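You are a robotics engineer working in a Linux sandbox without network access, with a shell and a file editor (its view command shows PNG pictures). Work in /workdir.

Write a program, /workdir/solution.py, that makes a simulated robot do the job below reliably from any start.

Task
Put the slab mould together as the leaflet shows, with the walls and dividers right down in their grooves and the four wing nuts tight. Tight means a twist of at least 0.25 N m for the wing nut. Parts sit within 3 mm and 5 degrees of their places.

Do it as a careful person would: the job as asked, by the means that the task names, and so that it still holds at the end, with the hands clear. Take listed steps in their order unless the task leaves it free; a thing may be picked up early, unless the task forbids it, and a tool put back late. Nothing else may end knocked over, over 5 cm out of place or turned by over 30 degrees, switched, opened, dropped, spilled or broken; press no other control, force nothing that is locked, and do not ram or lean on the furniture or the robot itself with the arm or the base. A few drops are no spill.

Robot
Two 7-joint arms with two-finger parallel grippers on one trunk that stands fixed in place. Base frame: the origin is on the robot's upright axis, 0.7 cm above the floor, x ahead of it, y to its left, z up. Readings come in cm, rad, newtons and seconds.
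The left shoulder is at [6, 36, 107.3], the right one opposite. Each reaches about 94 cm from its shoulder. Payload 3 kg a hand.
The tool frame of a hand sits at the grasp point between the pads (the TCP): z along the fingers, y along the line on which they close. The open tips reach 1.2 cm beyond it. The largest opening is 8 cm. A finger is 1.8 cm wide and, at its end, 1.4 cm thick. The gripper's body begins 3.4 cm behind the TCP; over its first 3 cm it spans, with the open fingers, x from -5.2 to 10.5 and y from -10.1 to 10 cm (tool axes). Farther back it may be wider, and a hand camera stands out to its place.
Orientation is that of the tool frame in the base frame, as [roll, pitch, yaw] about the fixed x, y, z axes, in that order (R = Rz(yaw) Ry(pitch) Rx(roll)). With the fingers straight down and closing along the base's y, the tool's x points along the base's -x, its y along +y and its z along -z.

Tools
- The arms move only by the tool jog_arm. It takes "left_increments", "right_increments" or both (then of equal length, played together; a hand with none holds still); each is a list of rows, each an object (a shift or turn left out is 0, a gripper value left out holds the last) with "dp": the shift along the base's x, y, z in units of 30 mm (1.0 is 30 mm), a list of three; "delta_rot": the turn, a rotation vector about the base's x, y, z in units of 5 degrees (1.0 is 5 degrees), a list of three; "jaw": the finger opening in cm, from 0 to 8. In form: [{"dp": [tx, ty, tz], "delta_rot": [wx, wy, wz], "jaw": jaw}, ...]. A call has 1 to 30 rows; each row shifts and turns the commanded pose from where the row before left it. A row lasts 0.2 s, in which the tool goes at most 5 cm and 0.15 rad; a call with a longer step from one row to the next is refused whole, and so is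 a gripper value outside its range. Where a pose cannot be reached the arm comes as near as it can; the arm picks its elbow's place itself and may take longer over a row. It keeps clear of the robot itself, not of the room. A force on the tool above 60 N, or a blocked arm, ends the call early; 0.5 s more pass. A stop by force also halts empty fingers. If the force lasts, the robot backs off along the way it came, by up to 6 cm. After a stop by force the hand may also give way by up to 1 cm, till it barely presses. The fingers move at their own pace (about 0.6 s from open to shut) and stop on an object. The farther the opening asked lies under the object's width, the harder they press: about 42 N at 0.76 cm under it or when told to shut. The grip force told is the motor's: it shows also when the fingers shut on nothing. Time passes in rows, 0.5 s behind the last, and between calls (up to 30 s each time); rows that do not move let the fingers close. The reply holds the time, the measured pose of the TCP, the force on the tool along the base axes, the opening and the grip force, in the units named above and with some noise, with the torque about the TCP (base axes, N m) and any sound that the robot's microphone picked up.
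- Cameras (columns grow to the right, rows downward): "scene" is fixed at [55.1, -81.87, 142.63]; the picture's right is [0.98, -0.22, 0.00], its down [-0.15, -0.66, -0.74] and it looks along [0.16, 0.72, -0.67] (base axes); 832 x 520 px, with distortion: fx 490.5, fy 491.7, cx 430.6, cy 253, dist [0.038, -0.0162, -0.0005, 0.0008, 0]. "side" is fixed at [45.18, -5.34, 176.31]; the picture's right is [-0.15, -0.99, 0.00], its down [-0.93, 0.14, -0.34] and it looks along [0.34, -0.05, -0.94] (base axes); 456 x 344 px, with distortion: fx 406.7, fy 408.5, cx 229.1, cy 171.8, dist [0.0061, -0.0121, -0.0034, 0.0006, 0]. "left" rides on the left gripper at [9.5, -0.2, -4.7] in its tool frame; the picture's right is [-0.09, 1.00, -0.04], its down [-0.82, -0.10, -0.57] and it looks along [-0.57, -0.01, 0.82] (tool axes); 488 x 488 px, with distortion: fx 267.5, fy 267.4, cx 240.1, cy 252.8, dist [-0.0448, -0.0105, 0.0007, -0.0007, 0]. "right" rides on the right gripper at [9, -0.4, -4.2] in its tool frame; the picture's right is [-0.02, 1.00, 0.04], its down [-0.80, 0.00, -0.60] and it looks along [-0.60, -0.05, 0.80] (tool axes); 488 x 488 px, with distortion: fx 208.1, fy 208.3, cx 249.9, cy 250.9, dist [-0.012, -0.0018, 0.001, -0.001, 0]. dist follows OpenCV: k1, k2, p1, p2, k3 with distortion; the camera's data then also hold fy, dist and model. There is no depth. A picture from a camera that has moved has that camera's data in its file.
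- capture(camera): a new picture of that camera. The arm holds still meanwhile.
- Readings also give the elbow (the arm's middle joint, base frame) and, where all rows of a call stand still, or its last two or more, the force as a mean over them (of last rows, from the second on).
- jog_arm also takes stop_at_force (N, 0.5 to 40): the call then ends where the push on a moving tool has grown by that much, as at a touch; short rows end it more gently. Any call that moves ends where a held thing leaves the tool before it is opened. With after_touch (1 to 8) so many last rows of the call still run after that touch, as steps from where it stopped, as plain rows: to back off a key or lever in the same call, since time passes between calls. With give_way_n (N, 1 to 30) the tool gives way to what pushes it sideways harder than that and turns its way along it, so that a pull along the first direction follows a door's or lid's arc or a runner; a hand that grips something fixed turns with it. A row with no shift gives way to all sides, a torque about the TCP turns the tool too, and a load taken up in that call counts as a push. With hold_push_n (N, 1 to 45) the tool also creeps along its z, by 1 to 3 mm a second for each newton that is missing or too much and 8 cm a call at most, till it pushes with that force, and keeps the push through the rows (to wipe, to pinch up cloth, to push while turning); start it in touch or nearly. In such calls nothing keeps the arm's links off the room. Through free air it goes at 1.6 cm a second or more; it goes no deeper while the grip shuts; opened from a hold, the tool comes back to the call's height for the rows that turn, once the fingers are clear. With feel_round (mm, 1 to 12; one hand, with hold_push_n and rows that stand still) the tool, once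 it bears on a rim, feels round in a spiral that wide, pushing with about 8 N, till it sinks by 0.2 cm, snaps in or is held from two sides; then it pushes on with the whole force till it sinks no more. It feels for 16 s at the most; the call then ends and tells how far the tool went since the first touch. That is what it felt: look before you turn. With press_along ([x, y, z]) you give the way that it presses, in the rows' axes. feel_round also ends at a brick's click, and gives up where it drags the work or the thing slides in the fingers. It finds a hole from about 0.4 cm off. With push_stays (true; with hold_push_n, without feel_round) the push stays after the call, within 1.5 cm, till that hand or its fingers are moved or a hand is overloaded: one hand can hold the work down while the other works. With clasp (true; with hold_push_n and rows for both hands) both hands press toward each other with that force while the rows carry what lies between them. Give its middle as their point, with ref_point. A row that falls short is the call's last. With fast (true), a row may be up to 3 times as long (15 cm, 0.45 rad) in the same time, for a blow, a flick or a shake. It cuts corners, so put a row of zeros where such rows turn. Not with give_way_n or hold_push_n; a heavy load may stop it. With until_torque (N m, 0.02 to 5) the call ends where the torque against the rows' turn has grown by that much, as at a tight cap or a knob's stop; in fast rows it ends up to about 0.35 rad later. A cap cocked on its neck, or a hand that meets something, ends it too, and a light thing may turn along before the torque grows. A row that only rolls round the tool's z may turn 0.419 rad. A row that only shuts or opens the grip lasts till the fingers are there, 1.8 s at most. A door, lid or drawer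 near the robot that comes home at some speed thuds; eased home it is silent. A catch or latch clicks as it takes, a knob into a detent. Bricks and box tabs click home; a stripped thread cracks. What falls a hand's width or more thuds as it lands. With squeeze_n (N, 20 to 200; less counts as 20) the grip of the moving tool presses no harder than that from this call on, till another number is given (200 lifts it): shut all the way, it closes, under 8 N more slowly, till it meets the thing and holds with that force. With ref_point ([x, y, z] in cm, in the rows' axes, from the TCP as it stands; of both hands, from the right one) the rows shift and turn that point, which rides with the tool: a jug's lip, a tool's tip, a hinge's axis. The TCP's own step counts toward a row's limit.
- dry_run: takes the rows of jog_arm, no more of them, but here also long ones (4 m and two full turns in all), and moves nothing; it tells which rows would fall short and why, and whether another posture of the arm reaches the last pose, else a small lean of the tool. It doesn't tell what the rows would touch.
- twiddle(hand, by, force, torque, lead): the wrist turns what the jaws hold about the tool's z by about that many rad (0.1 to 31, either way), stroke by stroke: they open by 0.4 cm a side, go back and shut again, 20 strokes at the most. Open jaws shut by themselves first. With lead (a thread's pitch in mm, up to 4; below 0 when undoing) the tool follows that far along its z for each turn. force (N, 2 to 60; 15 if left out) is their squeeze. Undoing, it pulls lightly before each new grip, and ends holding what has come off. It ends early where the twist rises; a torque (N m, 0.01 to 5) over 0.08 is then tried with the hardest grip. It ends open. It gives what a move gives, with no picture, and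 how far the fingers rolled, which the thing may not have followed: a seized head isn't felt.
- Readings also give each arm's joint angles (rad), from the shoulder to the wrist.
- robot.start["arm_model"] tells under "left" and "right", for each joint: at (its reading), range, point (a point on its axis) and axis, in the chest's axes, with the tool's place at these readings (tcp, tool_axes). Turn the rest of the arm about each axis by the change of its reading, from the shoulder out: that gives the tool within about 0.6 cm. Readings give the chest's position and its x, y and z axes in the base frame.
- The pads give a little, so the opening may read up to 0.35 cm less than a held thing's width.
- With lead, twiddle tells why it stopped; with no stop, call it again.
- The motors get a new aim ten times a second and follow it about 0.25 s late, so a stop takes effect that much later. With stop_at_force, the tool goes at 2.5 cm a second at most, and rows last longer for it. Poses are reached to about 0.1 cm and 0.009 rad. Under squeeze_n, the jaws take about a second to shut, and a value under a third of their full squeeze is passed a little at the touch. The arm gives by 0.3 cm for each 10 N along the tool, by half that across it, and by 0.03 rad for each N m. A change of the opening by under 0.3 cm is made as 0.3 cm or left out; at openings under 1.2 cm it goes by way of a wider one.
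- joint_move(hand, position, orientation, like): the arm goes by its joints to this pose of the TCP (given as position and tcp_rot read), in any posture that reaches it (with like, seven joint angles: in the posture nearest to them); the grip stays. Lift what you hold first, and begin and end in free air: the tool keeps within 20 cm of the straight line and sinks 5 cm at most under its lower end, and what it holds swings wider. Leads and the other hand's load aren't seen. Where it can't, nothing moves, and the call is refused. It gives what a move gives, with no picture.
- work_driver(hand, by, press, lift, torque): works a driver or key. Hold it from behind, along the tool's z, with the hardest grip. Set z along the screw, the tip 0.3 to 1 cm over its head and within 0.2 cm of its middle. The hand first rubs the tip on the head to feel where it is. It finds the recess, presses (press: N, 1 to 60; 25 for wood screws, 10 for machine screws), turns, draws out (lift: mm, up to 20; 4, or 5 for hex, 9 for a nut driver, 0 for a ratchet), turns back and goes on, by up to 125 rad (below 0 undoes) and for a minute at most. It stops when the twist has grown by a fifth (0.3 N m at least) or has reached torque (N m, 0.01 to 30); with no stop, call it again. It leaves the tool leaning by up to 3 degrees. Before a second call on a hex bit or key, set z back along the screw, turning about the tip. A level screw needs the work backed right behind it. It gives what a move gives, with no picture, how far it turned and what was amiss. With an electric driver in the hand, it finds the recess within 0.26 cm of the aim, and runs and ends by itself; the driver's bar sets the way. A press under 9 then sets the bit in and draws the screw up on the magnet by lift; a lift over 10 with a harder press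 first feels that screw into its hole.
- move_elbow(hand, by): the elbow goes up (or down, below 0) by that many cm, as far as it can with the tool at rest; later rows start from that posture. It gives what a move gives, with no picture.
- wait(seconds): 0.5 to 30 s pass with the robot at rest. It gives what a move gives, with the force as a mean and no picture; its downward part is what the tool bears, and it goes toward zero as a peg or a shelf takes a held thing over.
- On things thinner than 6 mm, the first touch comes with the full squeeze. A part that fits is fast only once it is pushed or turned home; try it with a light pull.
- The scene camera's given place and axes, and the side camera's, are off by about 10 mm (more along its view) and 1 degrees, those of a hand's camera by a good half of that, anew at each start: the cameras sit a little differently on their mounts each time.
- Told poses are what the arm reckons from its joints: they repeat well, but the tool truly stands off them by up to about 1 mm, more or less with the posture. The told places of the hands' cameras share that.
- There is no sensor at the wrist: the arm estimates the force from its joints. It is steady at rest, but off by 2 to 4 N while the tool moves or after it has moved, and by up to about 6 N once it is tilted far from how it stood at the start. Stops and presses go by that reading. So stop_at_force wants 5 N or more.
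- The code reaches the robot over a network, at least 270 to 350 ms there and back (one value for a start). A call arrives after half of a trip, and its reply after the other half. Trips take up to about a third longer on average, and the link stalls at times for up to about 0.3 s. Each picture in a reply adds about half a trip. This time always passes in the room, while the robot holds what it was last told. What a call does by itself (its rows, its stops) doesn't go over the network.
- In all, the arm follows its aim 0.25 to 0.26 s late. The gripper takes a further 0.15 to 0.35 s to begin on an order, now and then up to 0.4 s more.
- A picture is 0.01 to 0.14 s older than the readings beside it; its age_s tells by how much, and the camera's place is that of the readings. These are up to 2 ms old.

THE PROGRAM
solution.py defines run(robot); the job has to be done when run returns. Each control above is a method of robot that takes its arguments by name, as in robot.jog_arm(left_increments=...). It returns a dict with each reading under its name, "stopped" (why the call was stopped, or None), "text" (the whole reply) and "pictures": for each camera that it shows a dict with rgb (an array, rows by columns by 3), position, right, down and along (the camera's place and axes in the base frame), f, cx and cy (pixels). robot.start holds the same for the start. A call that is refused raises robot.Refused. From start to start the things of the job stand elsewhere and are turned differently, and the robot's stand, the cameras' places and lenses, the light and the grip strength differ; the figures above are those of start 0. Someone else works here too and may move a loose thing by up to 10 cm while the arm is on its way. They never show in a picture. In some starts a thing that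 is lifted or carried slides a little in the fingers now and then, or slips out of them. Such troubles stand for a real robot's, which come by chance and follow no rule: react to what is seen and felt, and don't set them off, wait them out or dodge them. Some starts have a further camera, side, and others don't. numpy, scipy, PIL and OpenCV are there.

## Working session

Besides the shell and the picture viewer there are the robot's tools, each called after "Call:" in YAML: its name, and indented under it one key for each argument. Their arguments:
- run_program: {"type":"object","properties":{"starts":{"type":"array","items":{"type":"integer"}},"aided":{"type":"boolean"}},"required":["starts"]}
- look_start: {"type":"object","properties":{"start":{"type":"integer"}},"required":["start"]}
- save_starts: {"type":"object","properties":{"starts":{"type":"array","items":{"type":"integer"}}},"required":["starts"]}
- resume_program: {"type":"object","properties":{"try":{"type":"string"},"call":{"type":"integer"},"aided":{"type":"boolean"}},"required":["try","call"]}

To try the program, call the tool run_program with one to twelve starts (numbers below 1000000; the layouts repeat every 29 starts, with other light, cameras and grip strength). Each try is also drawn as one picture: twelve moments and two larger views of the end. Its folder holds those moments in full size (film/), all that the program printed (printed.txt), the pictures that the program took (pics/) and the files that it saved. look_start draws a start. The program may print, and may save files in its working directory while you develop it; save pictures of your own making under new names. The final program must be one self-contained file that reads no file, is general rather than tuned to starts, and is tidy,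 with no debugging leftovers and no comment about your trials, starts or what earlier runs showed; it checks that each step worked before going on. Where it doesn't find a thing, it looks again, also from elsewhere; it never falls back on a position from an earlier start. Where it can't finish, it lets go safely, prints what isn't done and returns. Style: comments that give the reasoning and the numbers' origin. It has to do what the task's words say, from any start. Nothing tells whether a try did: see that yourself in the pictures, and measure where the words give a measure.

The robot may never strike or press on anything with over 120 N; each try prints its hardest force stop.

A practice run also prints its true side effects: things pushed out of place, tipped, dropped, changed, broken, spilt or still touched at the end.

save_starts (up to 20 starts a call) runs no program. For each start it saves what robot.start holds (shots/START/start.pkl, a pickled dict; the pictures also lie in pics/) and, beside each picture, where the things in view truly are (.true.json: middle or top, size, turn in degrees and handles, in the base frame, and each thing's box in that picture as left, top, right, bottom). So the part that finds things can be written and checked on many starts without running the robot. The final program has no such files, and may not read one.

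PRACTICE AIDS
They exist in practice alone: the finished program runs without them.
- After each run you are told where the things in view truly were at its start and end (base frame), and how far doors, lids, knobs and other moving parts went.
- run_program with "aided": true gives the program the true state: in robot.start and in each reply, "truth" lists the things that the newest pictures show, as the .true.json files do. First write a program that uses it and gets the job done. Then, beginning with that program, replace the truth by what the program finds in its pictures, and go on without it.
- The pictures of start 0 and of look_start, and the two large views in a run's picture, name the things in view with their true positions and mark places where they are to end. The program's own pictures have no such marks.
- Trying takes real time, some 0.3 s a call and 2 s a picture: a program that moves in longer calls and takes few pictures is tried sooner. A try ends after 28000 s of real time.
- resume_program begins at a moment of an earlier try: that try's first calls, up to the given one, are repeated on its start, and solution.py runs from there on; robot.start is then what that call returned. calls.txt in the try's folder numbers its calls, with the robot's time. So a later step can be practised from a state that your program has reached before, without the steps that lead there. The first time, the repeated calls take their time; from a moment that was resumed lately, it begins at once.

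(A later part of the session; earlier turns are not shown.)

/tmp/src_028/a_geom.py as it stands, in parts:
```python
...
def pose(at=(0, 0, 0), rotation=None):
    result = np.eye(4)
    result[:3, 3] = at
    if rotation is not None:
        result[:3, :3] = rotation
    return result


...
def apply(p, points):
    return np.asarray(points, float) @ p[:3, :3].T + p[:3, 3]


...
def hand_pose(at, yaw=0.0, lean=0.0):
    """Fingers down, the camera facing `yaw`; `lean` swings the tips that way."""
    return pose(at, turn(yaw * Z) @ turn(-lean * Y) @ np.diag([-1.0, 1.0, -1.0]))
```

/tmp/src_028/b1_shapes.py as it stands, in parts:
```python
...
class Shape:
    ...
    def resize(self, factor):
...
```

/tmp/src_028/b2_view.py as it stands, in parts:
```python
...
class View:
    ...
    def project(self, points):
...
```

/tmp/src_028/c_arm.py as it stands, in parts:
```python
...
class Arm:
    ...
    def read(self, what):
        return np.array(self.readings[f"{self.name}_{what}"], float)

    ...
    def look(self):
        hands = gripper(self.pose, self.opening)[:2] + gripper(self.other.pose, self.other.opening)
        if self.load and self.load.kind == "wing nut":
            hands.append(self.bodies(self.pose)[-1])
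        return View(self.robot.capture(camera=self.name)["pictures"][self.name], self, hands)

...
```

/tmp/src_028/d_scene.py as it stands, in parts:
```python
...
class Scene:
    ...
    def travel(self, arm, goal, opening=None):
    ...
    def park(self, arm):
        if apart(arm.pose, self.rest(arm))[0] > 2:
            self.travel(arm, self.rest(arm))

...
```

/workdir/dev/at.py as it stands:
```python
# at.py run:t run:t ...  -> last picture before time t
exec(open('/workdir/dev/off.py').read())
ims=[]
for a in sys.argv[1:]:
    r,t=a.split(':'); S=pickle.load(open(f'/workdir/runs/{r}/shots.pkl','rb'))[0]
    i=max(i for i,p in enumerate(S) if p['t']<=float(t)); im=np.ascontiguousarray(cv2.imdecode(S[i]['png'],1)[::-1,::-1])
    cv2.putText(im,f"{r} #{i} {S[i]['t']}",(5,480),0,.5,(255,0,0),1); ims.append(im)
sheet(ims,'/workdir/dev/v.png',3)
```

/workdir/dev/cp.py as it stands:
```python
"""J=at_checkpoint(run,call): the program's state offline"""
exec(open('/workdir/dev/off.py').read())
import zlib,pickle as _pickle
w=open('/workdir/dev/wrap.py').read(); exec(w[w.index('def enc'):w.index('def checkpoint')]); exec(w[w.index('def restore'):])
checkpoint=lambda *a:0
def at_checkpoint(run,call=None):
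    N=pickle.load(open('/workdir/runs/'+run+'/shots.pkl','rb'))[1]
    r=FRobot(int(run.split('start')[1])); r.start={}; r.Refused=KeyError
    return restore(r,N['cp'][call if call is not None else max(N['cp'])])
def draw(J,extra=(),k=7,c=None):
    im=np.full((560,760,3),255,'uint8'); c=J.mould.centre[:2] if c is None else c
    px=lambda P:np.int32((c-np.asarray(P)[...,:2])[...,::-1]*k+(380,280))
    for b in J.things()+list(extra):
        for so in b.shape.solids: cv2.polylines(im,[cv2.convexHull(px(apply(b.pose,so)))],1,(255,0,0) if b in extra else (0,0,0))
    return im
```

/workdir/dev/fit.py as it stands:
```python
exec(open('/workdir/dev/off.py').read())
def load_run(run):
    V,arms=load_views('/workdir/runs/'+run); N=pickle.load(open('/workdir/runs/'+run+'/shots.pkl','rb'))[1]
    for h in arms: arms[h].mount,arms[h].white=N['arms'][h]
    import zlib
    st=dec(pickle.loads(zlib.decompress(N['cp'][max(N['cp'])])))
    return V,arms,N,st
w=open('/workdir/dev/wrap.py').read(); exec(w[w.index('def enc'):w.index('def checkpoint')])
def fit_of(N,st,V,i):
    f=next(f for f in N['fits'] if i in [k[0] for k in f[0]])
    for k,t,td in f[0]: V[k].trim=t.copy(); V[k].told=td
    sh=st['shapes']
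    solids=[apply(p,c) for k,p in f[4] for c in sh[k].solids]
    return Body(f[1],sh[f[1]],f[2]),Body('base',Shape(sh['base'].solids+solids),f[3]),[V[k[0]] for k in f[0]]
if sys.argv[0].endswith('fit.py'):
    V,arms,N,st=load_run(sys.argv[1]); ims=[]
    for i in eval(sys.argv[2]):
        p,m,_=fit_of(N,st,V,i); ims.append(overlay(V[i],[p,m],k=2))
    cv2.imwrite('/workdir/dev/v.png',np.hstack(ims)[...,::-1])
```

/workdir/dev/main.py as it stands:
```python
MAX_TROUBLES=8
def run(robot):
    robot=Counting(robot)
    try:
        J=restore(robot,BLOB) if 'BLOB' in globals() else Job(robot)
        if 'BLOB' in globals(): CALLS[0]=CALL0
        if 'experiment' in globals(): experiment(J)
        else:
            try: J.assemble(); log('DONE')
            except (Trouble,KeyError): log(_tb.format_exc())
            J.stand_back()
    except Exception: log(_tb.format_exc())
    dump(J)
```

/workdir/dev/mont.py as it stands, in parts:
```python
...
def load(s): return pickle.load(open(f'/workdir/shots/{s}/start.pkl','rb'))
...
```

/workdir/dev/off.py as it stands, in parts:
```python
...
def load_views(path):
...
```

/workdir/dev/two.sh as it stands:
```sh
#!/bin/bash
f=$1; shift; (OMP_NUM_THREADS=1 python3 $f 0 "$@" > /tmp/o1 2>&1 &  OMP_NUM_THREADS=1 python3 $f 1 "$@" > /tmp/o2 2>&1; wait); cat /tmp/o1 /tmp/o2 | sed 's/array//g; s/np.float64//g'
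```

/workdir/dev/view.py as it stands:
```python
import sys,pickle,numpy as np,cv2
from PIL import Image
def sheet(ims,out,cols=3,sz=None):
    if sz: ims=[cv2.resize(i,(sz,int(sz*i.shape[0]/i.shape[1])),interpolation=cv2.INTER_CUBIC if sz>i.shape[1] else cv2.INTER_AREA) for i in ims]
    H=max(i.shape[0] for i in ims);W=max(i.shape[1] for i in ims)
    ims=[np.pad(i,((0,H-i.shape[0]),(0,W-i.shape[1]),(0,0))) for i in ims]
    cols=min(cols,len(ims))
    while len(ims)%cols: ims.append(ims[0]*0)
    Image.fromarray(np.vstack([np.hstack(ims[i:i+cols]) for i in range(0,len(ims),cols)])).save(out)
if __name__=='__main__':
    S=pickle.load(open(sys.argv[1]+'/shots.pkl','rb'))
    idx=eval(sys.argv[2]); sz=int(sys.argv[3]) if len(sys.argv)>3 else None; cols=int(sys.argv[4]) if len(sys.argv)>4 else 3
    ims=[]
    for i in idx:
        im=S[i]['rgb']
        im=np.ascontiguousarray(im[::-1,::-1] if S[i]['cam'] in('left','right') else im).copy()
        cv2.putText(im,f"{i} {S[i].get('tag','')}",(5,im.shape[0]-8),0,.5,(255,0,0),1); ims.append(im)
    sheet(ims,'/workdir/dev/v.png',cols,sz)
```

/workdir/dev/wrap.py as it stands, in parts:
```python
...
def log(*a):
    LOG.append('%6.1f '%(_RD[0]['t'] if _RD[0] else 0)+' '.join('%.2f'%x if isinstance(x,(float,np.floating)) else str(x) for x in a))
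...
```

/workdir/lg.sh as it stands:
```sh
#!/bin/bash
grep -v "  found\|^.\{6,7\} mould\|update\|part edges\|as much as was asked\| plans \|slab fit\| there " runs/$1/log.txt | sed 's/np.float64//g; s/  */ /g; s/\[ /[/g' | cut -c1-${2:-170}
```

```bash
cd /workdir && ./lg.sh 028_start155 200 | awk '$1>520 && $1<1260'; ls runs/028_start155 runs/028_start155/film
```

```text
 541.3 pick left long wall [80.8 49.1 78.2] y1 tilt0 off [-1.27 -0. 1.57] open 2.59 cost 5.35
 555.4 left 0.02 grip 1.19 span 1.19 dz 0.06 [-0.5 0.8 1. ]
 555.4 vantage [68.6 -13.4 91.7] y75 tilt44 0.07
 569.1 in hand [0.03 0.02 -0.12] [-0. -0.5 0.07] shares [0.71, 0.65] arms [-0. -0.09 -0.23] views [60, 61]
 569.1 hover error [0.16 0.02 7.9 ] [-0.09 -0.73 0.05]
 574.9 in hand [-0.1 0.05 0.08] [-0. 0.32 0.03] shares [0.65, 0.58] arms [0.16 -0.02 -0.16] views [62, 63]
 574.9 hover error [-0.15 0.15 -0.02] [0.09 0.62 0.27]
 584.9 in hand [-0. 0.03 -0.02] [-0. -0.53 0.03] shares [0.69, 0.64] arms [0.17 0.01 -0.15] views [64, 65]
 584.9 entered [0.57 0.37] off [-0. 0.1] [0.21 -0.43 0.27] [-3.9 2.3 3.3]
 589.3 pressed 0.11 [-4.2 2.8 1.6]
 593.5 in hand [-0.12 0.24 0.1 ] [0. -0.11 0.15] shares [0.82, 0.75] arms [0.13 0.02 -0.16] views [66, 67]
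 593.5 SEATED long wall [-0.17 0.21 0.12] [0. -0.11 0.04]
 593.5 CHECKPOINT 205 ('long wall',) cpu 71
 610.7 pick left long wall [79.8 44.2 79.1] y-179 tilt0 off [0. 0. 2.47] open 2.09 cost 4.47
 623.1 left 0.01 grip 1.16 span 1.19 dz 0.01 [0.8 -0.4 2.1]
 623.1 vantage [71. -4.8 90. ] y135 tilt44 0.03
 635.5 in hand [-0.12 -0.09 0.29] [0. -0.59 -0.01] shares [0.8, 0.74] arms [0.07 0.03 0.17] views [72, 73]
 635.5 hover error [-0.05 0.09 7.84] [0.2 -0.71 -0.45]
 642.6 in hand [0.08 -0.12 -0.04] [0. 0.35 -0.01] shares [0.66, 0.59] arms [0.07 0.06 0.07] views [74, 75]
 642.6 hover error [-0.03 -0.06 -0.11] [0.21 0.27 0.6 ]
 653.8 in hand [-0.03 -0.14 -0.02] [0. 0.39 0.01] shares [0.68, 0.62] arms [0.06 0.06 0.07] views [76, 77]
 653.8 entered [0.47 0.8 ] off [-0.08 -0.07] [-0.21 0.72 0.22] [-1.4 3.6 0.1]
 658.2 pressed -0.18 [-3.6 5.5 3.8]
 661.6 in hand [-0.09 -0.11 -0.31] [0. 0.17 0.08] shares [0.78, 0.72] arms [0.07 0.09 0.06] views [78, 79]
 661.6 SEATED long wall [-0.06 -0.11 -0.28] [0. 0.17 0.05]
 695.6 FELT long wall [-0.2 -0.23]
 695.6 CHECKPOINT 244 ('short wall',) cpu 81
 711.5 pick left short wall [86. 33.9 78.2] y-179 tilt10 off [0. 0. 1.57] open 2.59 cost 5.43
 724.8 left 0.03 grip 1.19 span 1.19 dz -0.01 [0.1 0.6 1.6]
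 724.8 vantage [66.1 0.7 95.2] y90 tilt44 0.04
 741.9 in hand [-0.01 0.06 0.19] [0. 0.14 0.03] shares [0.81, 0.76] arms [0.1 0.12 -0.1 ] views [84, 85]
 741.9 hover error [-0.04 0.14 3.2 ] [0.09 0.4 -0.13]
 745.6 in hand [-0.02 0.06 0.03] [-0. 0.54 0.02] shares [0.74, 0.68] arms [0.13 0.13 -0.07] views [86, 87]
 745.6 hover error [0.03 0.01 -0.06] [0.03 0.36 -0.17]
 755.2 in hand [0.03 0.04 -0.03] [-0. 0.09 0.01] shares [0.76, 0.7] arms [-0. -0. 0.02] views [88, 89]
 755.2 entered [0.69 0.73] off [-0.01 -0. ] [-0.09 0.17 0.03] [1.3 0.4 -0.5]
 762.8 pressed 0.08 [-0.9 1.4 0.8]
 766.0 in hand [-0.01 0.01 0.03] [-0. 1.51 0.05] shares [0.83, 0.77] arms [0.17 0.17 -0.14] views [90, 91]
 766.0 SEATED short wall [-0.03 0.02 0.08] [0. 1.51 -0.32]
 791.3 FELT short wall [0.22 0.03]
 791.3 TROUBLE the short wall is not in its place
 791.3 CHECKPOINT 284 ('short wall',) cpu 86
 810.6 pick left short wall [65.7 19.2 79. ] y1 tilt1 off [0. -0. 1.57] open 2.62 cost 4.00
 823.9 left -0.01 grip 1.19 span 1.19 dz 0.01 [0.5 1.6 1.2]
 823.9 vantage [66.1 0.8 95. ] y90 tilt44 0.04
 830.9 INJECT short wall 7 3.10
 835.4 TROUBLE the short wall slipped out of the fingers
 835.4 CHECKPOINT 300 ('short wall',) cpu 90
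 881.5 elbow right 0.80 0.26 2
 923.2 board [20.5 30.5] [0.41, 0.7, 0.31, 0.34] [79.85 41.16 73.12] -88.70
 923.2 board [31.6 25.9] [0.37, 0.4, 0.48, 0.56] [83.82 -19.81 73.16] -77.78
 923.2 fallen short wall 1 0.81
 964.2 pick left short wall [65.4 18.9 80. ] y-2 tilt1 off [0. 0. 1.57] open 2.83 cost 4.00
 976.5 left -0.01 grip 1.16 span 1.19 dz 0.05 [0.1 0.9 1.2]
 976.5 vantage [66.1 0.8 95.1] y90 tilt44 0.04
 987.3 in hand [-0.11 0.08 0.25] [0. -0.37 0.04] shares [0.81, 0.74] arms [0.08 0.24 -0.02] views [116, 117]
 987.3 hover error [-0.01 0.15 3.01] [0.21 -0.49 -0.21]
 992.4 in hand [0.18 0.06 0.23] [-0. -0.5 -0.02] shares [0.66, 0.6] arms [-0.12 0.13 0.12] views [118, 119]
 992.4 hover error [-0.01 -0.17 0.06] [-0.21 -0.47 -0.12]
1003.6 in hand [-0.03 0.14 -0.19] [0. 0.75 -0.03] shares [0.67, 0.61] arms [-0.07 0.18 0.05] views [120, 121]
1003.6 entered [0.72 0.92] off [0.05 0.13] [-0.09 0.74 0.32] [-1.7 0.5 0.3]
1011.6 pressed 1.13 [4.3 1.9 1.9]
1018.6 eased 1.07 [5.3 2.1 7.1]
1021.3 pressed 1.07 [1.8 1.8 2.9]
1028.2 eased 1.05 [-0.9 2.5 7.3]
1031.2 pressed 1.06 [0.8 2.2 2.2]
1038.0 eased 1.04 [-0.2 0. 10.4]
1041.1 pressed 1.03 [0.4 1.5 3.1]
1048.0 eased 1.02 [-7. 2.1 18. ]
1050.1 in hand [0.23 0.03 0.23] [-0. -0.95 0.02] shares [0.68, 0.64] arms [-0.26 0.12 0.2 ] views [122, 123]
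1050.1 hover error [-0.4 -0.12 -0.54] [-0.38 -0.66 -0.7 ]
1054.2 in hand [-0.16 0.04 -0.05] [-0. 0.37 0.01] shares [0.66, 0.59] arms [-0.1 0.23 0.12] views [124, 125]
1054.2 hover error [-0.02 0.1 0.05] [-0.32 0.1 -0.29]
1065.3 in hand [-0.07 0.14 -0.11] [0. 0.66 -0.04] shares [0.62, 0.55] arms [-0.07 0.21 0.05] views [126, 127]
1065.3 entered [0.66 0.84] off [0.03 0.07] [0.32 0.65 0.6 ] [-0.3 1.1 1.7]
1072.7 pressed 2.23 [-0.7 -0.2 3.8]
1079.6 eased 2.20 [-0.7 -0.2 6.4]
1082.4 pressed 2.21 [0.5 0.2 2.1]
1089.4 eased 2.21 [1.2 0.5 5.6]
1092.1 pressed 2.21 [-0.4 0.8 3.2]
1099.0 eased 2.19 [-0.6 1.2 10.6]
1102.2 pressed 2.17 [-0.6 0.8 3.6]
1109.1 eased 2.15 [-4.1 1.6 19.3]
1111.0 in hand [0.12 0.04 0.1 ] [-0. -1.17 0.01] shares [0.67, 0.61] arms [-0.15 0.21 0.13] views [128, 129]
1111.0 hover error [-0.02 -0.17 -0.62] [-0.1 -0.97 -0.29]
1115.4 in hand [0.01 0.1 -0.17] [0. 0.4 -0.03] shares [0.63, 0.59] arms [-0.11 0.23 0.11] views [130, 131]
1115.4 hover error [0.01 0.1 -0.14] [-0.02 0.17 -0.5 ]
1126.4 in hand [-0.08 0.05 -0.14] [-0. 0.54 -0.01] shares [0.6, 0.55] arms [-0.11 0.24 0.08] views [132, 133]
1126.4 entered [0.71 0.91] off [0.01 -0.02] [0.09 0.71 0.42] [0.7 0.9 0.4]
1135.4 pressed -0.14 [0.7 1.9 1.4]
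1138.9 in hand [0.03 0.04 -0.1 ] [-0. 1.34 0.06] shares [0.82, 0.77] arms [-0.17 0.17 0.11] views [134, 135]
1138.9 SEATED short wall [-0.05 0.03 -0.09] [-0. 1.34 0.08]
1166.6 FELT short wall [-0.02 -0.27]
1166.6 CHECKPOINT 420 ('short wall',) cpu 142
1181.5 pick left short wall [86.2 40.8 78.2] y-179 tilt10 off [0. 0. 1.57] open 2.59 cost 3.26
1192.7 left -0.05 grip 1.16 span 1.19 dz -0.03 [-0.5 2.5 2.1]
1192.7 vantage [66.1 -21.5 95.3] y90 tilt44 0.05
1207.0 in hand [-0.08 -0.04 0.13] [0. -0.43 0.01] shares [0.64, 0.6] arms [-0.05 0.13 0.01] views [140, 141]
1207.0 hover error [-0.23 -0.01 3.07] [-0.03 -0.23 -0.04]
1212.3 in hand [0.01 -0.04 0.06] [0. -0.41 -0. ] shares [0.72, 0.66] arms [0.04 0.12 -0.03] views [142, 143]
1212.3 hover error [-0.01 -0.03 0.12] [-0.03 -0.64 0.52]
1223.4 in hand [-0. -0.02 0.09] [0. -0.23 -0.01] shares [0.61, 0.56] arms [0.12 0.24 -0.01] views [144, 145]
1223.4 entered [0.78 0.68] off [-0. 0.03] [0.09 -0.35 -0.03] [-1.8 2.4 -0.7]
1232.1 pressed 0.17 [-0.8 1.2 -1.9]
1235.7 in hand [-0.02 -0.02 -0.17] [-0. -0.98 0.03] shares [0.79, 0.72] arms [0.15 0.06 -0.05] views [146, 147]
1235.7 SEATED short wall [-0.08 -0. -0.1 ] [0. -0.98 0.1 ]
1235.7 CHECKPOINT 449 ('white divider',) cpu 151
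runs/028_start155:
calls.txt
film
film.png
log.txt
pics
printed.txt
shots.pkl
solution.py

runs/028_start155/film:
00_0s.png
01_56s.png
02_140s.png
03_272s.png
04_431s.png
05_673s.png
06_1028s.png
07_1270s.png
08_1570s.png
09_1946s.png
10_2521s.png
11_3014s.png
```

View /workdir/runs/028_start155/film.png

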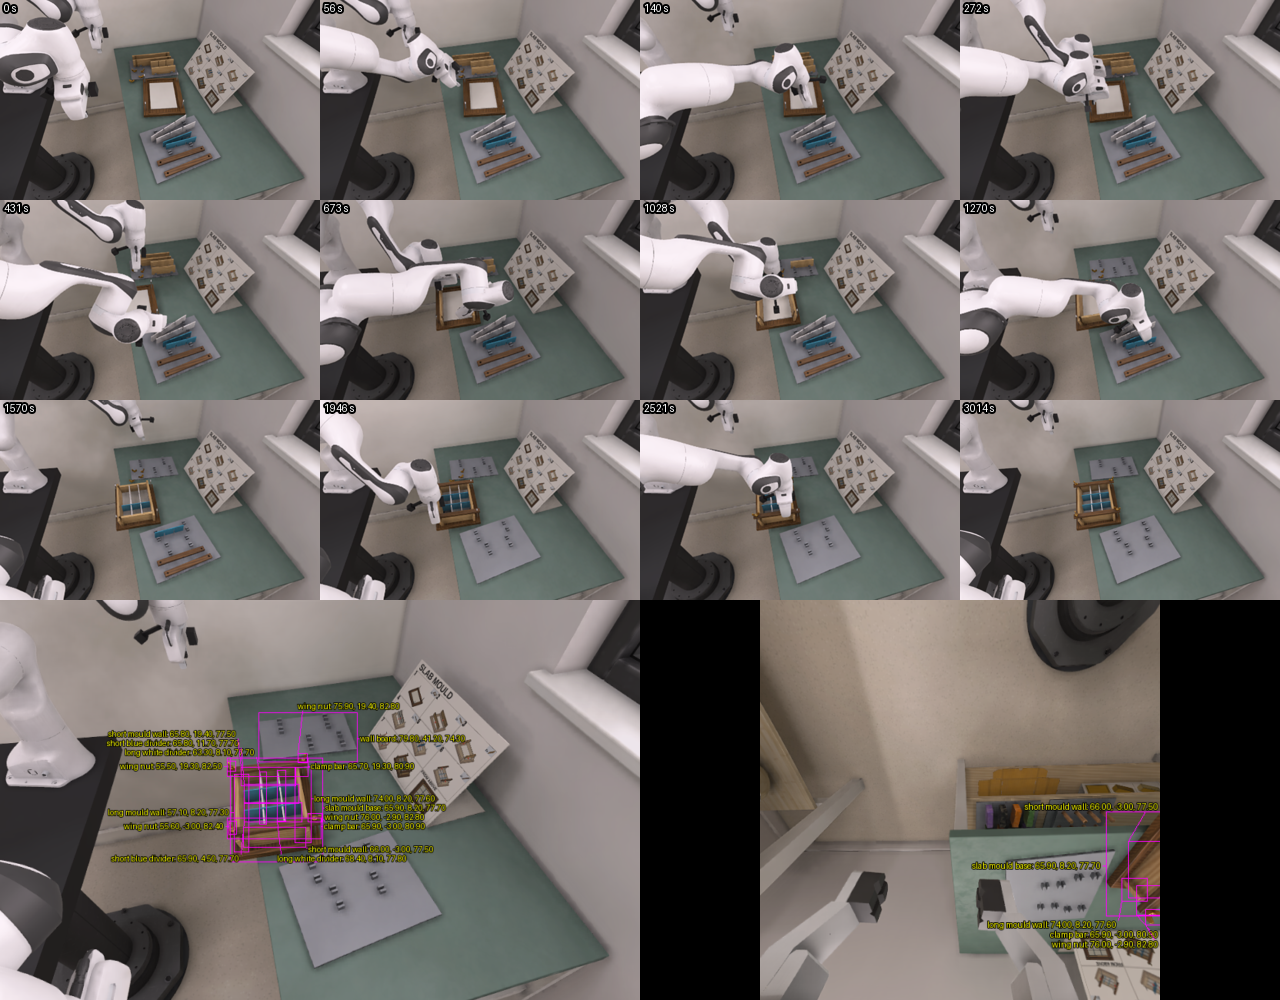

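```bash
cd /workdir && cat runs/028_start155/printed.txt; tail -3 runs/028_start155/calls.txt | cut -c1-600; ls runs/028_start155/pics | tail -5; cat dev/off.py
```

```text
Trying again: the long wall slipped out of the fingers
Trying again: the short wall is not in its place
Trying again: the short wall slipped out of the fingers
Trying again: the blue divider slipped out of the fingers
1186 3005.3 s jog_arm
1187 3007.2 s jog_arm
1188 3014.0 s jog_arm
995_left.png
997_left.json
997_left.png
999_left.json
999_left.png
"""offline helpers: load recorded shots into the program's own classes"""
import sys,glob,pickle,time,os
sys.path.insert(0,'/workdir/dev')
from view import sheet
from lay import things
for f in sorted(glob.glob('/workdir/src/*.py')): exec(compile(open(f).read(),f,'exec'))
np.set_printoptions(suppress=True,precision=3,linewidth=200)
class FArm:
    def __init__(s,name): s.name=name; s.mount=np.zeros(6); s.white=np.full(3,.6); s.side=1 if name=='left' else -1
def load_views(path):
    S=pickle.load(open(path+'/shots.pkl','rb'))
    if isinstance(S,tuple): S=S[0]
    arms={n:FArm(n) for n in ('left','right')}; V=[]
    for p in S:
        if p['cam'] not in arms: V.append(None); continue
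        if 'png' in p: p['rgb']=cv2.imdecode(p['png'],1)
        hands=gripper(pose(p['tcp'],p['R']),p.get('jaw',8))[:2]
        if 'other' in p: hands+=gripper(*p['other'])
        v=View(p,arms[p['cam']],hands); v.tag=p.get('tag',''); v.pic=p; V.append(v)
    return V,arms
KIND={'slab':'base','long m':'long wall','short m':'short wall','long w':'white divider','short b':'blue divider','clamp':'clamp bar','wing':'wing nut'}
def kind_of(t): return next((v for k,v in KIND.items() if t['name'].startswith(k)),None)
def overlay(v,bodies,others=None,k=2,crop=None,meas=True):
    im=cv2.resize((v.light**(1/2.2)*255).astype('uint8'),None,fx=k,fy=k,interpolation=cv2.INTER_CUBIC)
    for b in bodies:
        P,u,n,g=v.edges(b,others if others is not None else bodies)
        if not len(P): continue
        d,w=v.offsets(u,n,3)
        for q,dd,ww in zip(u,d,w):
            x,y=np.rint((q+.5)*k-.5).astype(int); im[y:y+1+(k>2),x:x+1+(k>2)]=(0,255,0) if abs(dd)<1 and ww>.2 else (255,0,0)
    if crop:
        c=((v.project(crop[0])+.5)*k).astype(int).clip(crop[1]*k,im.shape[0]-crop[1]*k); im=im[c[1]-crop[1]*k:c[1]+crop[1]*k,c[0]-crop[1]*k:c[0]+crop[1]*k]
    return np.ascontiguousarray(im[::-1,::-1])
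NOTES={}
def log(*a): print(' '.join('%.2f'%x if isinstance(x,(float,np.floating)) else str(x) for x in a))
def pp(T): return '%s y%.0f tilt%.0f'%(T[:3,3].round(1),heading(-T[:3,0]),angle_between(T[:3,2],-Z))
class FRobot:
    def __init__(s,n): s.start=pickle.load(open(f'/workdir/shots/{n%29}/start.pkl','rb'))
```

```bash
cd /workdir && grep -v "  found" runs/028_start155/log.txt | sed 's/np.float64//g; s/  */ /g' | awk '$1<400' | cut -c1-220; python3 dev/at.py 028_start155:385 028_start155:370 028_start155:766 028_start155:1139 028_start155:1236 028_start155:1830
```

```text
 0.0 CHECKPOINT 0 survey cpu 0
 23.7 elbow left 2.63 0.48 2
 36.2 elbow left 1.87 0.47 1
 121.7 elbow right 0.88 0.51 2
 146.9 board [20.5 31.5] [0.38, 0.51, 0.21, 0.28] [79.85 41.22 73.1 ] -88.66
 146.9 board [31.6 25.8] [0.38, 0.4, 0.48, 0.58] [ 83.87 -19.8 73.17] -77.82
 146.9 update []
 146.9 CHECKPOINT 59 pull_base cpu 28
 146.9 pull [81.61 12.9 ] -> [64.61 8.9 ] spin 5.00 cost 2.78 beyond -1.02 inside 5.82 []
 185.4 mould [0. 0.03 0.02] [0.88, 0.83] 0.88
 211.0 pulled stopped in row 14 (right hand): the force on the tool changed by as much as was asked; the commanded pose now lies on the row's line, as far along as the tool got [array([-3.6, 2.9, 1.3]), array([-5.3, -2.3
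 234.5 mould [ 0.1 -0.11 -0.01] [0.87, 0.82] 0.87
 234.5 CHECKPOINT 80 pull_base cpu 32
 234.5 pull [73.21 11.15] -> [65.21 7.15] spin 5.00 cost 2.79 beyond -0.53 inside 6.25 []
 242.3 elbow right 0.84 0.35 2
 258.5 mould [-0.01 0.07 0.02] [0.86, 0.81] 0.87
 281.7 pulled stopped in row 10 (left hand): the force on the tool changed by as much as was asked; the commanded pose now lies on the row's line, as far along as the tool got [array([-2.2, 2.9, 0.1]), array([-6. , -2.3,
 305.5 mould [ 0.07 -0.11 -0.03] [0.87, 0.82] 0.86
 305.5 CHECKPOINT 104 pull_base cpu 36
 305.5 pull [70.61 9.91] -> [65.61 7.91] spin 0.00 cost 2.17 beyond -0.70 inside 6.72 []
 322.1 elbow right 0.81 0.34 2
 330.0 mould [0.01 0.07 0.05] [0.86, 0.81] 0.87
 357.3 pulled None [array([ 0.2, 0.7, -0.7]), array([4.3, 1.9, 0.2])]
 380.4 mould [-0. -0.07 -0.15] [0.72, 0.67] 0.74
 380.4 CHECKPOINT 128 ('long wall',) cpu 40
 380.4 plans [(0, (1.7)), (1, (2.6)), (0, (3.7)), (1, (4.5))]
 397.1 update [('long wa', 1.0), ('short w', 1.0), ('short w', 1.0), ('white d', 9.0), ('white d', 9.0), ('blue di', 9.0), ('blue di', 9.0), ('clamp b', 9.0), ('clamp b', 9.0), ('wing nu', 1.0), ('wing nu', 1.0), ('wing 
 397.1 slab fit [ 0.01 -0.01 0.09] 0.88 0.84 [0. 0. 1.] cut 0.84
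 397.1 plans [(0, (3.7)), (1, (4.5)), (0, (1.7)), (1, (2.6))]
 397.1 pick left long wall [79.6 49.1 78.2] y1 tilt0 off [0. 0. 1.57] open 2.59 cost 4.84
```

View /workdir/dev/v.png

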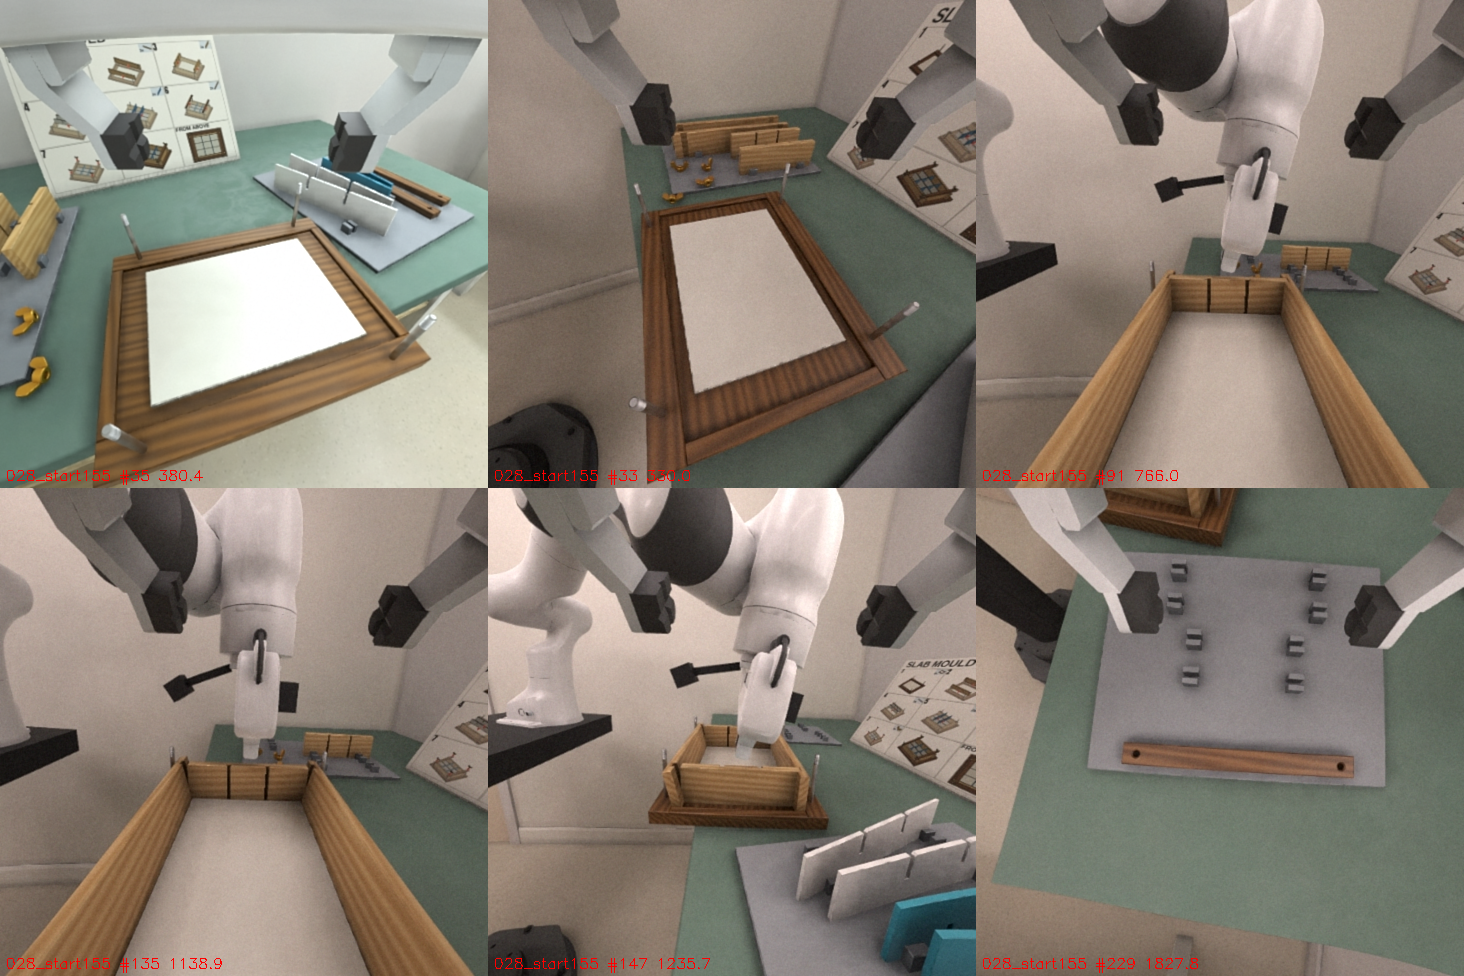

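```bash
cd /workdir && cat > dev/tilt.py <<'EOF'
import glob,re,sys
for f in sorted(glob.glob('/workdir/runs/02[0-9]*/log.txt')):
    L=[re.sub(r'\s+',' ',l).replace('[ ','[') for l in open(f)]
    ins=[float(re.search(r'inside (\S+)',l).group(1)) for l in L if ' pull [' in l]
    st=[('S' if 'stopped' in l else 'ok') for l in L if re.search(r' pulled (None|stopped)',l)]
    num=lambda l:[float(x) for x in re.findall(r'-?\d+\.\d*',l.split('SEATED')[1])]
    lw=[num(l)[2] for l in L if 'SEATED long' in l]; sw=[num(l)[4] for l in L if 'SEATED short' in l]; cb=[num(l)[4] for l in L if 'SEATED clamp' in l]
    if lw: print(f.split('/')[-2],ins[-1:] ,st,lw,sw,cb)
EOF
python3 dev/tilt.py
```

```text
024_start100 [9.8] ['ok'] [0.02, -0.05] [-0.43, 0.25] [0.01, -0.06]
024_start106 [13.54] ['ok'] [-0.0, 0.0] [0.16, -0.23] [0.05, -0.04]
024_start107 [10.74] ['S', 'ok'] [-0.01, -0.04] [0.45, 0.1] [0.04, 0.06]
024_start112 [8.87] ['S', 'ok'] [-0.46, 0.2] [] []
024_start114 [8.78] ['ok'] [-0.33, 0.03] [0.1, -0.46] [-0.18, -0.17]
024_start115 [10.39] ['ok'] [-0.05] [] []
024_start87 [10.34] ['ok'] [-0.06, -0.03] [0.11, -0.08] [-0.15, 0.07]
024_start91 [12.18] ['ok'] [-0.04, 0.01] [-0.03, -0.07] [-0.27, -0.18]
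024_start94 [12.86] ['ok'] [-0.07, -0.01] [-0.01, 0.16] [0.0, 0.16]
024_start96 [13.06] ['ok'] [-0.03, -0.02] [0.48, 0.03] [-0.06, -0.02]
024_start98 [12.46] ['ok'] [-0.04, -0.01] [0.26, 0.38] [0.16, 0.15]
024_start99 [13.5] ['ok'] [-0.0, -0.02] [0.16, -0.08] [0.01, -0.09]
027_start117 [12.83] ['ok'] [0.02, 0.1] [] []
028_start146 [12.96] ['ok'] [-0.02, -0.0] [0.14, 0.1] []
028_start147 [13.13] ['ok'] [-0.05, -0.03] [0.06, -0.28] []
028_start150 [15.21] ['ok'] [-0.03, -0.05] [-0.05, -0.09] [0.14, -0.06]
028_start151 [9.84] ['S', 'S', 'ok'] [-0.04, -0.06] [0.4, -0.04] [-0.07, 0.08]
028_start153 [11.37] ['ok'] [-0.06, -0.03] [0.34, 0.2] []
028_start155 [6.72] ['S', 'S', 'ok'] [0.12, -0.28] [1.51, 1.34, -0.98] [-1.09, -0.74]
028_start159 [11.28] ['ok'] [-0.03, -0.02] [0.31, -0.05] [0.1, -0.04]
028_start160 [11.46] ['S', 'ok'] [-0.05, -0.04] [0.03, 0.23] []
028_start161 [10.26] ['ok'] [-0.09, 0.01] [0.33, 0.05] [0.08, 0.05]
028_start162 [13.59] ['ok'] [-0.05, -0.04] [-0.1, 0.02] []
028_start163 [11.27] ['ok'] [-0.07, -0.05] [0.06, -0.23] []
```

```bash
cd /workdir && cat resume.sh build.sh && cat > dev/x9.py <<'EOF'
def experiment(J):
    L,R=J.arms
    J.park(L)
    h=J.bench.height
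    for y,x,dz in ((-4,46,-1),(10,46,-1),(10,44,3.2)):
        J.travel(R,hand_pose((x,y,h+dz),10,45),8)
        v=R.look(); log('look',v.index,v.pose[:3,3],R.pose[:3,3])
    NOTES['mould']=J.mould.pose
EOF
./resume.sh 028_start155 128 dev/x9.py
```

```text
#!/bin/bash
# resume.sh RUN CALL [experiment.py]
cd /workdir; ./build.sh; python3 - <<E
import pickle
N=pickle.load(open('runs/$1/shots.pkl','rb'))[1]
open('solution.py','a').write('\nCALL0=$2\nBLOB='+repr(N['cp'][$2])+'\n')
E
[ -n "$3" ] && cat $3 >> solution.py; python3 -c "import solution"; ls -la solution.py
#!/bin/bash
cd /workdir; cat src/[a-f]*.py dev/wrap.py ${1:-dev/main.py} > solution.py; python3 -c "import solution"; python3 -m pyflakes solution.py 2>/dev/null | head
-rw-r--r-- 1 agent agent 253591 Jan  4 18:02 solution.py
```

Call:
resume_program:
  try: "028_start155"
  call: 128
  aided: true

```text
start 155: the program ran to its end; ended at 408 s after 7 calls; force stops 0; side effects: none; picture: runs/029_start155/film.png
truly, at the start (base frame, cm): slab mould base middle [81.6, 12.9, 77.9], turned -95.0 degrees; long mould wall middle [79.6, 49.2, 76.7], turned -179.0 degrees; short mould wall middle [86.2, 40.8, 76.7], turned -179.0 degrees; long white divider middle [80.9, -11.3, 76.4], turned -153.0 degrees; short blue divider middle [83.5, -18.2, 76.4], turned 13.0 degrees; clamp bar middle [83.8, -25.8, 74.6], turned -171.0 degrees; long mould wall middle [79.7, 44.2, 76.7], turned -179.0 degrees; short mould wall middle [85.9, 34.0, 76.7], turned 1.0 degrees; long white divider middle [83.9, -14.5, 76.4], turned -163.0 degrees; short blue divider middle [84.9, -20.5, 76.4], turned -174.0 degrees; clamp bar middle [86.1, -30.5, 74.6], turned -168.0 degrees; wing nut middle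 [72.0, 37.1, 75.0], turned 45.0 degrees; wing nut middle [70.7, 31.9, 74.7], turned -167.0 degrees; wing nut middle [66.6, 38.2, 75.0], turned 165.0 degrees; wing nut middle [64.1, 29.5, 73.9], turned 170.0 degrees; wall board middle [79.8, 41.2, 74.3], turned -89.0 degrees
truly, at the end (base frame, cm): slab mould base middle [65.7, 8.1, 77.7], turned -90.0 degrees; long mould wall middle [79.6, 49.2, 76.7], turned -179.0 degrees; short mould wall middle [86.2, 40.8, 76.7], turned -179.0 degrees; long white divider middle [80.9, -11.3, 76.4], turned -153.0 degrees; short blue divider middle [83.5, -18.2, 76.4], turned 13.0 degrees; clamp bar middle [83.8, -25.8, 74.6], turned -171.0 degrees; long mould wall middle [79.7, 44.2, 76.7], turned -179.0 degrees; short mould wall middle [85.9, 34.0, 76.7], turned 1.0 degrees; long white divider middle [83.9, -14.5, 76.4], turned -163.0 degrees; short blue divider middle [84.9, -20.5, 76.4], turned -174.0 degrees; clamp bar middle [86.1, -30.5, 74.6], turned -168.0 degrees; wing nut middle [72.0, 37.1, 75.0], turned 45.0 degrees; wing nut middle [70.7, 31.9, 74.7], turned -167.0 degrees; wing nut middle [66.6, 38.2, 75.0], turned 165.0 degrees; wing nut middle [64.1, 29.5, 73.9], turned 170.0 degrees; wooden post middle [72.5, -2.4, 49.1], turned -84.0 degrees
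```

```bash
cd /workdir && cat runs/029_start155/log.txt | cut -c1-200; cat > /tmp/a.py <<'EOF'
exec(open('/workdir/dev/off.py').read())
V,arms=load_views('/workdir/runs/029_start155')
ims=[cv2.resize(np.ascontiguousarray(v.pic['rgb'][::-1,::-1][110:270,90:400]),None,fx=4,fy=4,interpolation=cv2.INTER_CUBIC) for v in V]
cv2.imwrite('/workdir/dev/v.png',np.vstack(ims)[...,::-1])
EOF
python3 /tmp/a.py
```

```text
 386.5   elbow right 1.69 0.78 2
 407.5 look 0 [36.94 -4.6  69.59] [45.98 -3.97 72.24]
 407.5 Traceback (most recent call last):
  File "solution.py", line 2435, in run
    if 'experiment' in globals(): experiment(J)
                                  ~~~~~~~~~~^^^
  File "solution.py", line 2450, in experiment
    J.travel(R,hand_pose((x,y,h+dz),10,45),8)
    ~~~~~~~~^^^^^^^^^^^^^^^^^^^^^^^^^^^^^^^^^
  File "solution.py", line 1222, in travel
    raise Trouble(f"no free way for the {arm.name} hand")
<run_path>.Trouble: no free way for the right hand
```

View /workdir/dev/v.png

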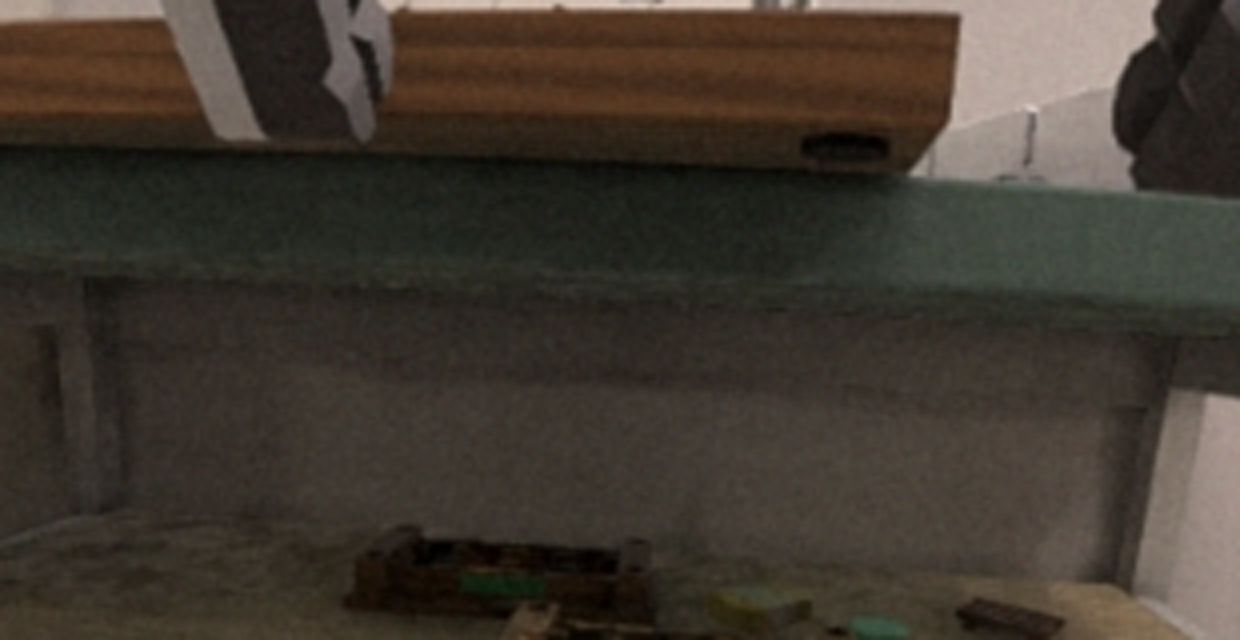

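```bash
cd /workdir && cat > /tmp/a.py <<'EOF'
exec(open('/workdir/dev/off.py').read())
from scipy.optimize import least_squares
V,arms=load_views('/workdir/runs/029_start155'); N=pickle.load(open('/workdir/runs/029_start155/shots.pkl','rb'))[1]
for n in arms: arms[n].mount,arms[n].white=N['arms'][n]
v=V[0]; M=N['mould']
def at(u,w,z):
    px=np.array([487-((u+.5)/4-.5+90),487-((w+.5)/4-.5+110)])
    r=least_squares(lambda p:v.project(apply(M,(*p,z)))-px,(12,-10)); return r.x
print(M)
for z in (-2.0,-2.1,-2.2,-2.3,-2.4,-2.5):
    print(z,'corner',at(950,122,z),'foot l',at(802,140,z),'r',at(890,140,z),'front',at(846,131,z))
EOF
python3 /tmp/a.py; cat dev/plans.py | head -60
```

```text
# plays the whole job on paper for each layout
exec(open('/workdir/dev/scenes.py').read())
for run in [r for r in RUNS if num(r)%29 in eval(sys.argv[1])]:
    s=num(run); J,_,vs=scene(run); t=time.time(); O=[]
    def log(*a):
        if a[0]=='pull': O.append('pull(c%.1f b%.1f%s)'%(a[7],a[9],''.join(' '+k for k in a[-1])))
        if a[0]=='shove': O.append('SHOVE%.0f'%a[2])
    checkpoint=lambda *a:0; MAX_TROUBLES=0
    J.look_at=lambda arm,sights:[v for v in vs if v.arm.name==arm.name]; J.update=lambda v:0; J.inspect=lambda *a:0; J.park=lambda a:0
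    def pick(p):
        tool=p.part.pose@p.grasp; O.append('%s:%s%.0f'%(p.part.kind[:2],p.arm.name[0],p.cost))
        if p.part.pose[2,2]<.9: O[-1]+='/%.0f/%.0f'%(angle_between(tool[:3,2],-Z),angle_between((p.goal@p.grasp)[:3,2],-Z))
        if not J.way(p.arm,J.rest(p.arm),shifted(tool,(p.part.corners[:,2].max()+2.5-tool[2,3])*Z),8): O.append('NOWAY1')
        J.loose.remove(p.part); p.arm.load=p.part.at(inverse(p.grasp))
        if not J.way(p.arm,tool,shifted(p.goal,2*Z)@p.grasp,p.opening-.5): O.append('NOWAY2')
    def set_down(arm,goal):
        part=arm.load.at(goal); arm.load=None; O.append('>%.0f(%.0f,%.0f)'%(angle_between(goal[:3,2],Z),J.bench.inside(goal[:3,3]),goal[2,3]-J.bench.height))
        if goal[2,2]>.7: part.pose=pose((*goal[:2,3],part.corners[:,2].min()-part.shape.low[2]),turn(swing(goal[:3,2],Z))@goal[:3,:3])
        if goal[2,2]<.5 and os.environ.get('TOPPLE'): part.pose=pose(goal[:3,3]-.13*Z*(goal[2,2]>-.2),turn(heading(goal[:3,0])*Z)@turn(115*X))
        J.loose.append(part)
    def insert(arm,slot): J.add_to_mould(arm.load.kind,slot); arm.load=None
    def do_shove(arm,part,a,b): d=(b-a)[:3,3]; part.pose=shifted(part.pose,d-.7*unit(d)); O.append(str(d[:2].round()))
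    J.pick,J.set_down,J.insert,J.push_along=pick,set_down,insert,do_shove; J.start_nut=J.let_go_of_nut=J.travel=lambda *a:0; J.screw=lambda *a,**k:0
    Arm.lift=Arm.slide=lambda *a,**k:0; Arm.lower=lambda *a,**k:0
    try:
        for _ in range(5):
            g,bl=J.plan_pull()
            if not bl: break
            J.move_aside(bl[:1],[J.mould.at(between(J.mould.pose,g,sh)) for sh in (.5,1)])
        J.mould.pose=g
        for kind,_,_ in STEPS:
            for i in range(20):
                if not J.slots(kind): break
                if len(sys.argv)>2 and kind!='wing nut':
                    J.loose.remove(next(b for b in J.loose if b.kind==kind)); J.add_to_mould(kind,J.slots(kind)[0]); continue
                J.advance_nut() if kind=='wing nut' else J.slab_step(kind)
            else: raise Trouble('LOOP')
    except Trouble as e: O.append('TROUBLE '+str(e))
    print(s%29,' '.join(O),'%.0fs'%(time.time()-t),flush=True)
    if len(sys.argv)>3:
        im=np.full((420,420,3),255,'uint8'); c=J.mould.centre[:2]+(0,16)
        px=lambda P:np.int32((c-np.asarray(P)[...,:2])[...,::-1]*8+210)
        for b in J.things():
            if b.kind!='room':
                for so in b.shape.solids: cv2.polylines(im,[cv2.convexHull(px(apply(b.pose,so)))],1,(255,0,0) if b.kind=='wing nut' else (0,0,0))
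        cv2.putText(im,str(s%29),(5,20),0,.7,(0,0,255),2); IMS=globals().get('IMS',[])+[im]; sheet(IMS,'/workdir/dev/v.png',3)
        for b in J.loose:
            if b.kind=='wing nut': print('   ',b.centre-J.bench.height*Z,b.pose[:3,2],'gap %.1f'%b.gap([J.mould],9),'best',sorted([round(float(J.hand_gap(J.arms[0],b.pose@g,span(b,g)+.4,b)),2) for c,g in grasps(b) if strain(J.arms[0],b.pose@g)<99])[-5:])Traceback (most recent call last):
  File "/tmp/a.py", line 5, in <module>
    v=V[0]; M=N['mould']
              ~^^^^^^^^^
KeyError: 'mould'
```

```bash
cd /workdir && sed -i "s#exec(open('/workdir/dev/off.py').read())#exec(open('/workdir/dev/cp.py').read())#; s#M=N\['mould'\]#J=at_checkpoint('028_start155',128); M=J.mould.pose; print(J.mould.shape.scale)#" /tmp/a.py && python3 /tmp/a.py; cat dev/scenes.py
```

```text
0.9900942505985831
[[-0.006 -1.     0.    65.785]
 [ 1.    -0.006  0.     8.026]
 [ 0.     0.     1.    75.395]
 [ 0.     0.     0.     1.   ]]
-2.0 corner [-14.746  10.681] foot l [-11.963   8.435] r [-13.805   8.757] front [-12.861   9.529]
-2.1 corner [-14.686  11.16 ] foot l [-11.976   8.973] r [-13.77    9.287] front [-12.85   10.038]
-2.2 corner [-14.625  11.639] foot l [-11.989   9.511] r [-13.734   9.816] front [-12.839  10.547]
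-2.3 corner [-14.565  12.118] foot l [-12.002  10.049] r [-13.698  10.346] front [-12.828  11.057]
-2.4 corner [-14.505  12.597] foot l [-12.014  10.587] r [-13.663  10.875] front [-12.818  11.566]
-2.5 corner [-14.444  13.076] foot l [-12.027  11.125] r [-13.627  11.405] front [-12.807  12.075]
# recorded surveys of all layouts; scene(run) gives a Job without a robot
import sys,zlib; _a=sys.argv; sys.argv=['x']
exec(open('/workdir/dev/fit.py').read()); sys.argv=_a
cal=pickle.load(open('/workdir/dev/cal.pkl','rb')); _log=log
RUNS=sorted(['010_start%d'%s for s in {k[0] for k in cal}]+[os.path.basename(r) for r in glob.glob('/workdir/runs/020_*')]+['014_start%d'%s for s in (2,8,9,11,15)],key=lambda r:int(r.split('start')[1])%29)
RUNS=[r for r in RUNS if r!='020_start48']+['022_start77']
num=lambda r:int(r.split('start')[1])
def views_of(run):
    s=num(run)
    if run.startswith('010'):
        V,arms=load_views(f'/workdir/runs/{run}'); V=[v for v in V if v]
        for h in arms: arms[h].mount,T,sc,arms[h].white=cal[s,h]
        return [v for v in V if v.tag!='survey'],[v for v in V if v.tag=='survey'],T,sc
    V,arms,N,_=load_run(run); st=dec(pickle.loads(zlib.decompress(N['cp'][sorted(N['cp'])[3 if run=='014_start11' else 1]])))
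    V=[v for v in V if (182.4 if run=='014_start11' else 0)<v.pic['t']<=st['_readings']['t']]; n=next(i for i,v in enumerate(V) if v.arm.name=='right')+6
    while V[n-1].arm.name=='left' or np.linalg.norm(V[n-1].project(st['mould'].centre)-(244,180))>110: n-=1
    return V[:n],V[n:],st['mould'].pose,st['shapes']['base'].scale
def scene(run,fresh=False,find=True):
    global log
    V,vs,T,sc=views_of(run); J=Job(FRobot(num(run))); f=f'/workdir/dev/scene{run}.pkl'
    if fresh or not os.path.exists(f):
        J.shapes={k:Shape(SOLIDS[k],sc,.25 if k=='wing nut' else .5) for k in SIZES}; J.mould=Body('base',J.shapes['base'],T)
        J.bench=Bench(V+vs,J.mould); J.fixtures=J.bench.fixtures; J.room=J.bench.room; J.boards=J.bench.boards(vs,J.mould)
        if not find: return J,V,vs
        l,log=log,lambda *a:0; J.update(vs); log=l
        pickle.dump(enc({k:v for k,v in J.__dict__.items() if k not in ('robot','arms')}),open(f,'wb'))
    J.__dict__.update(dec(pickle.load(open(f,'rb'))))
    return J,V,vs
```

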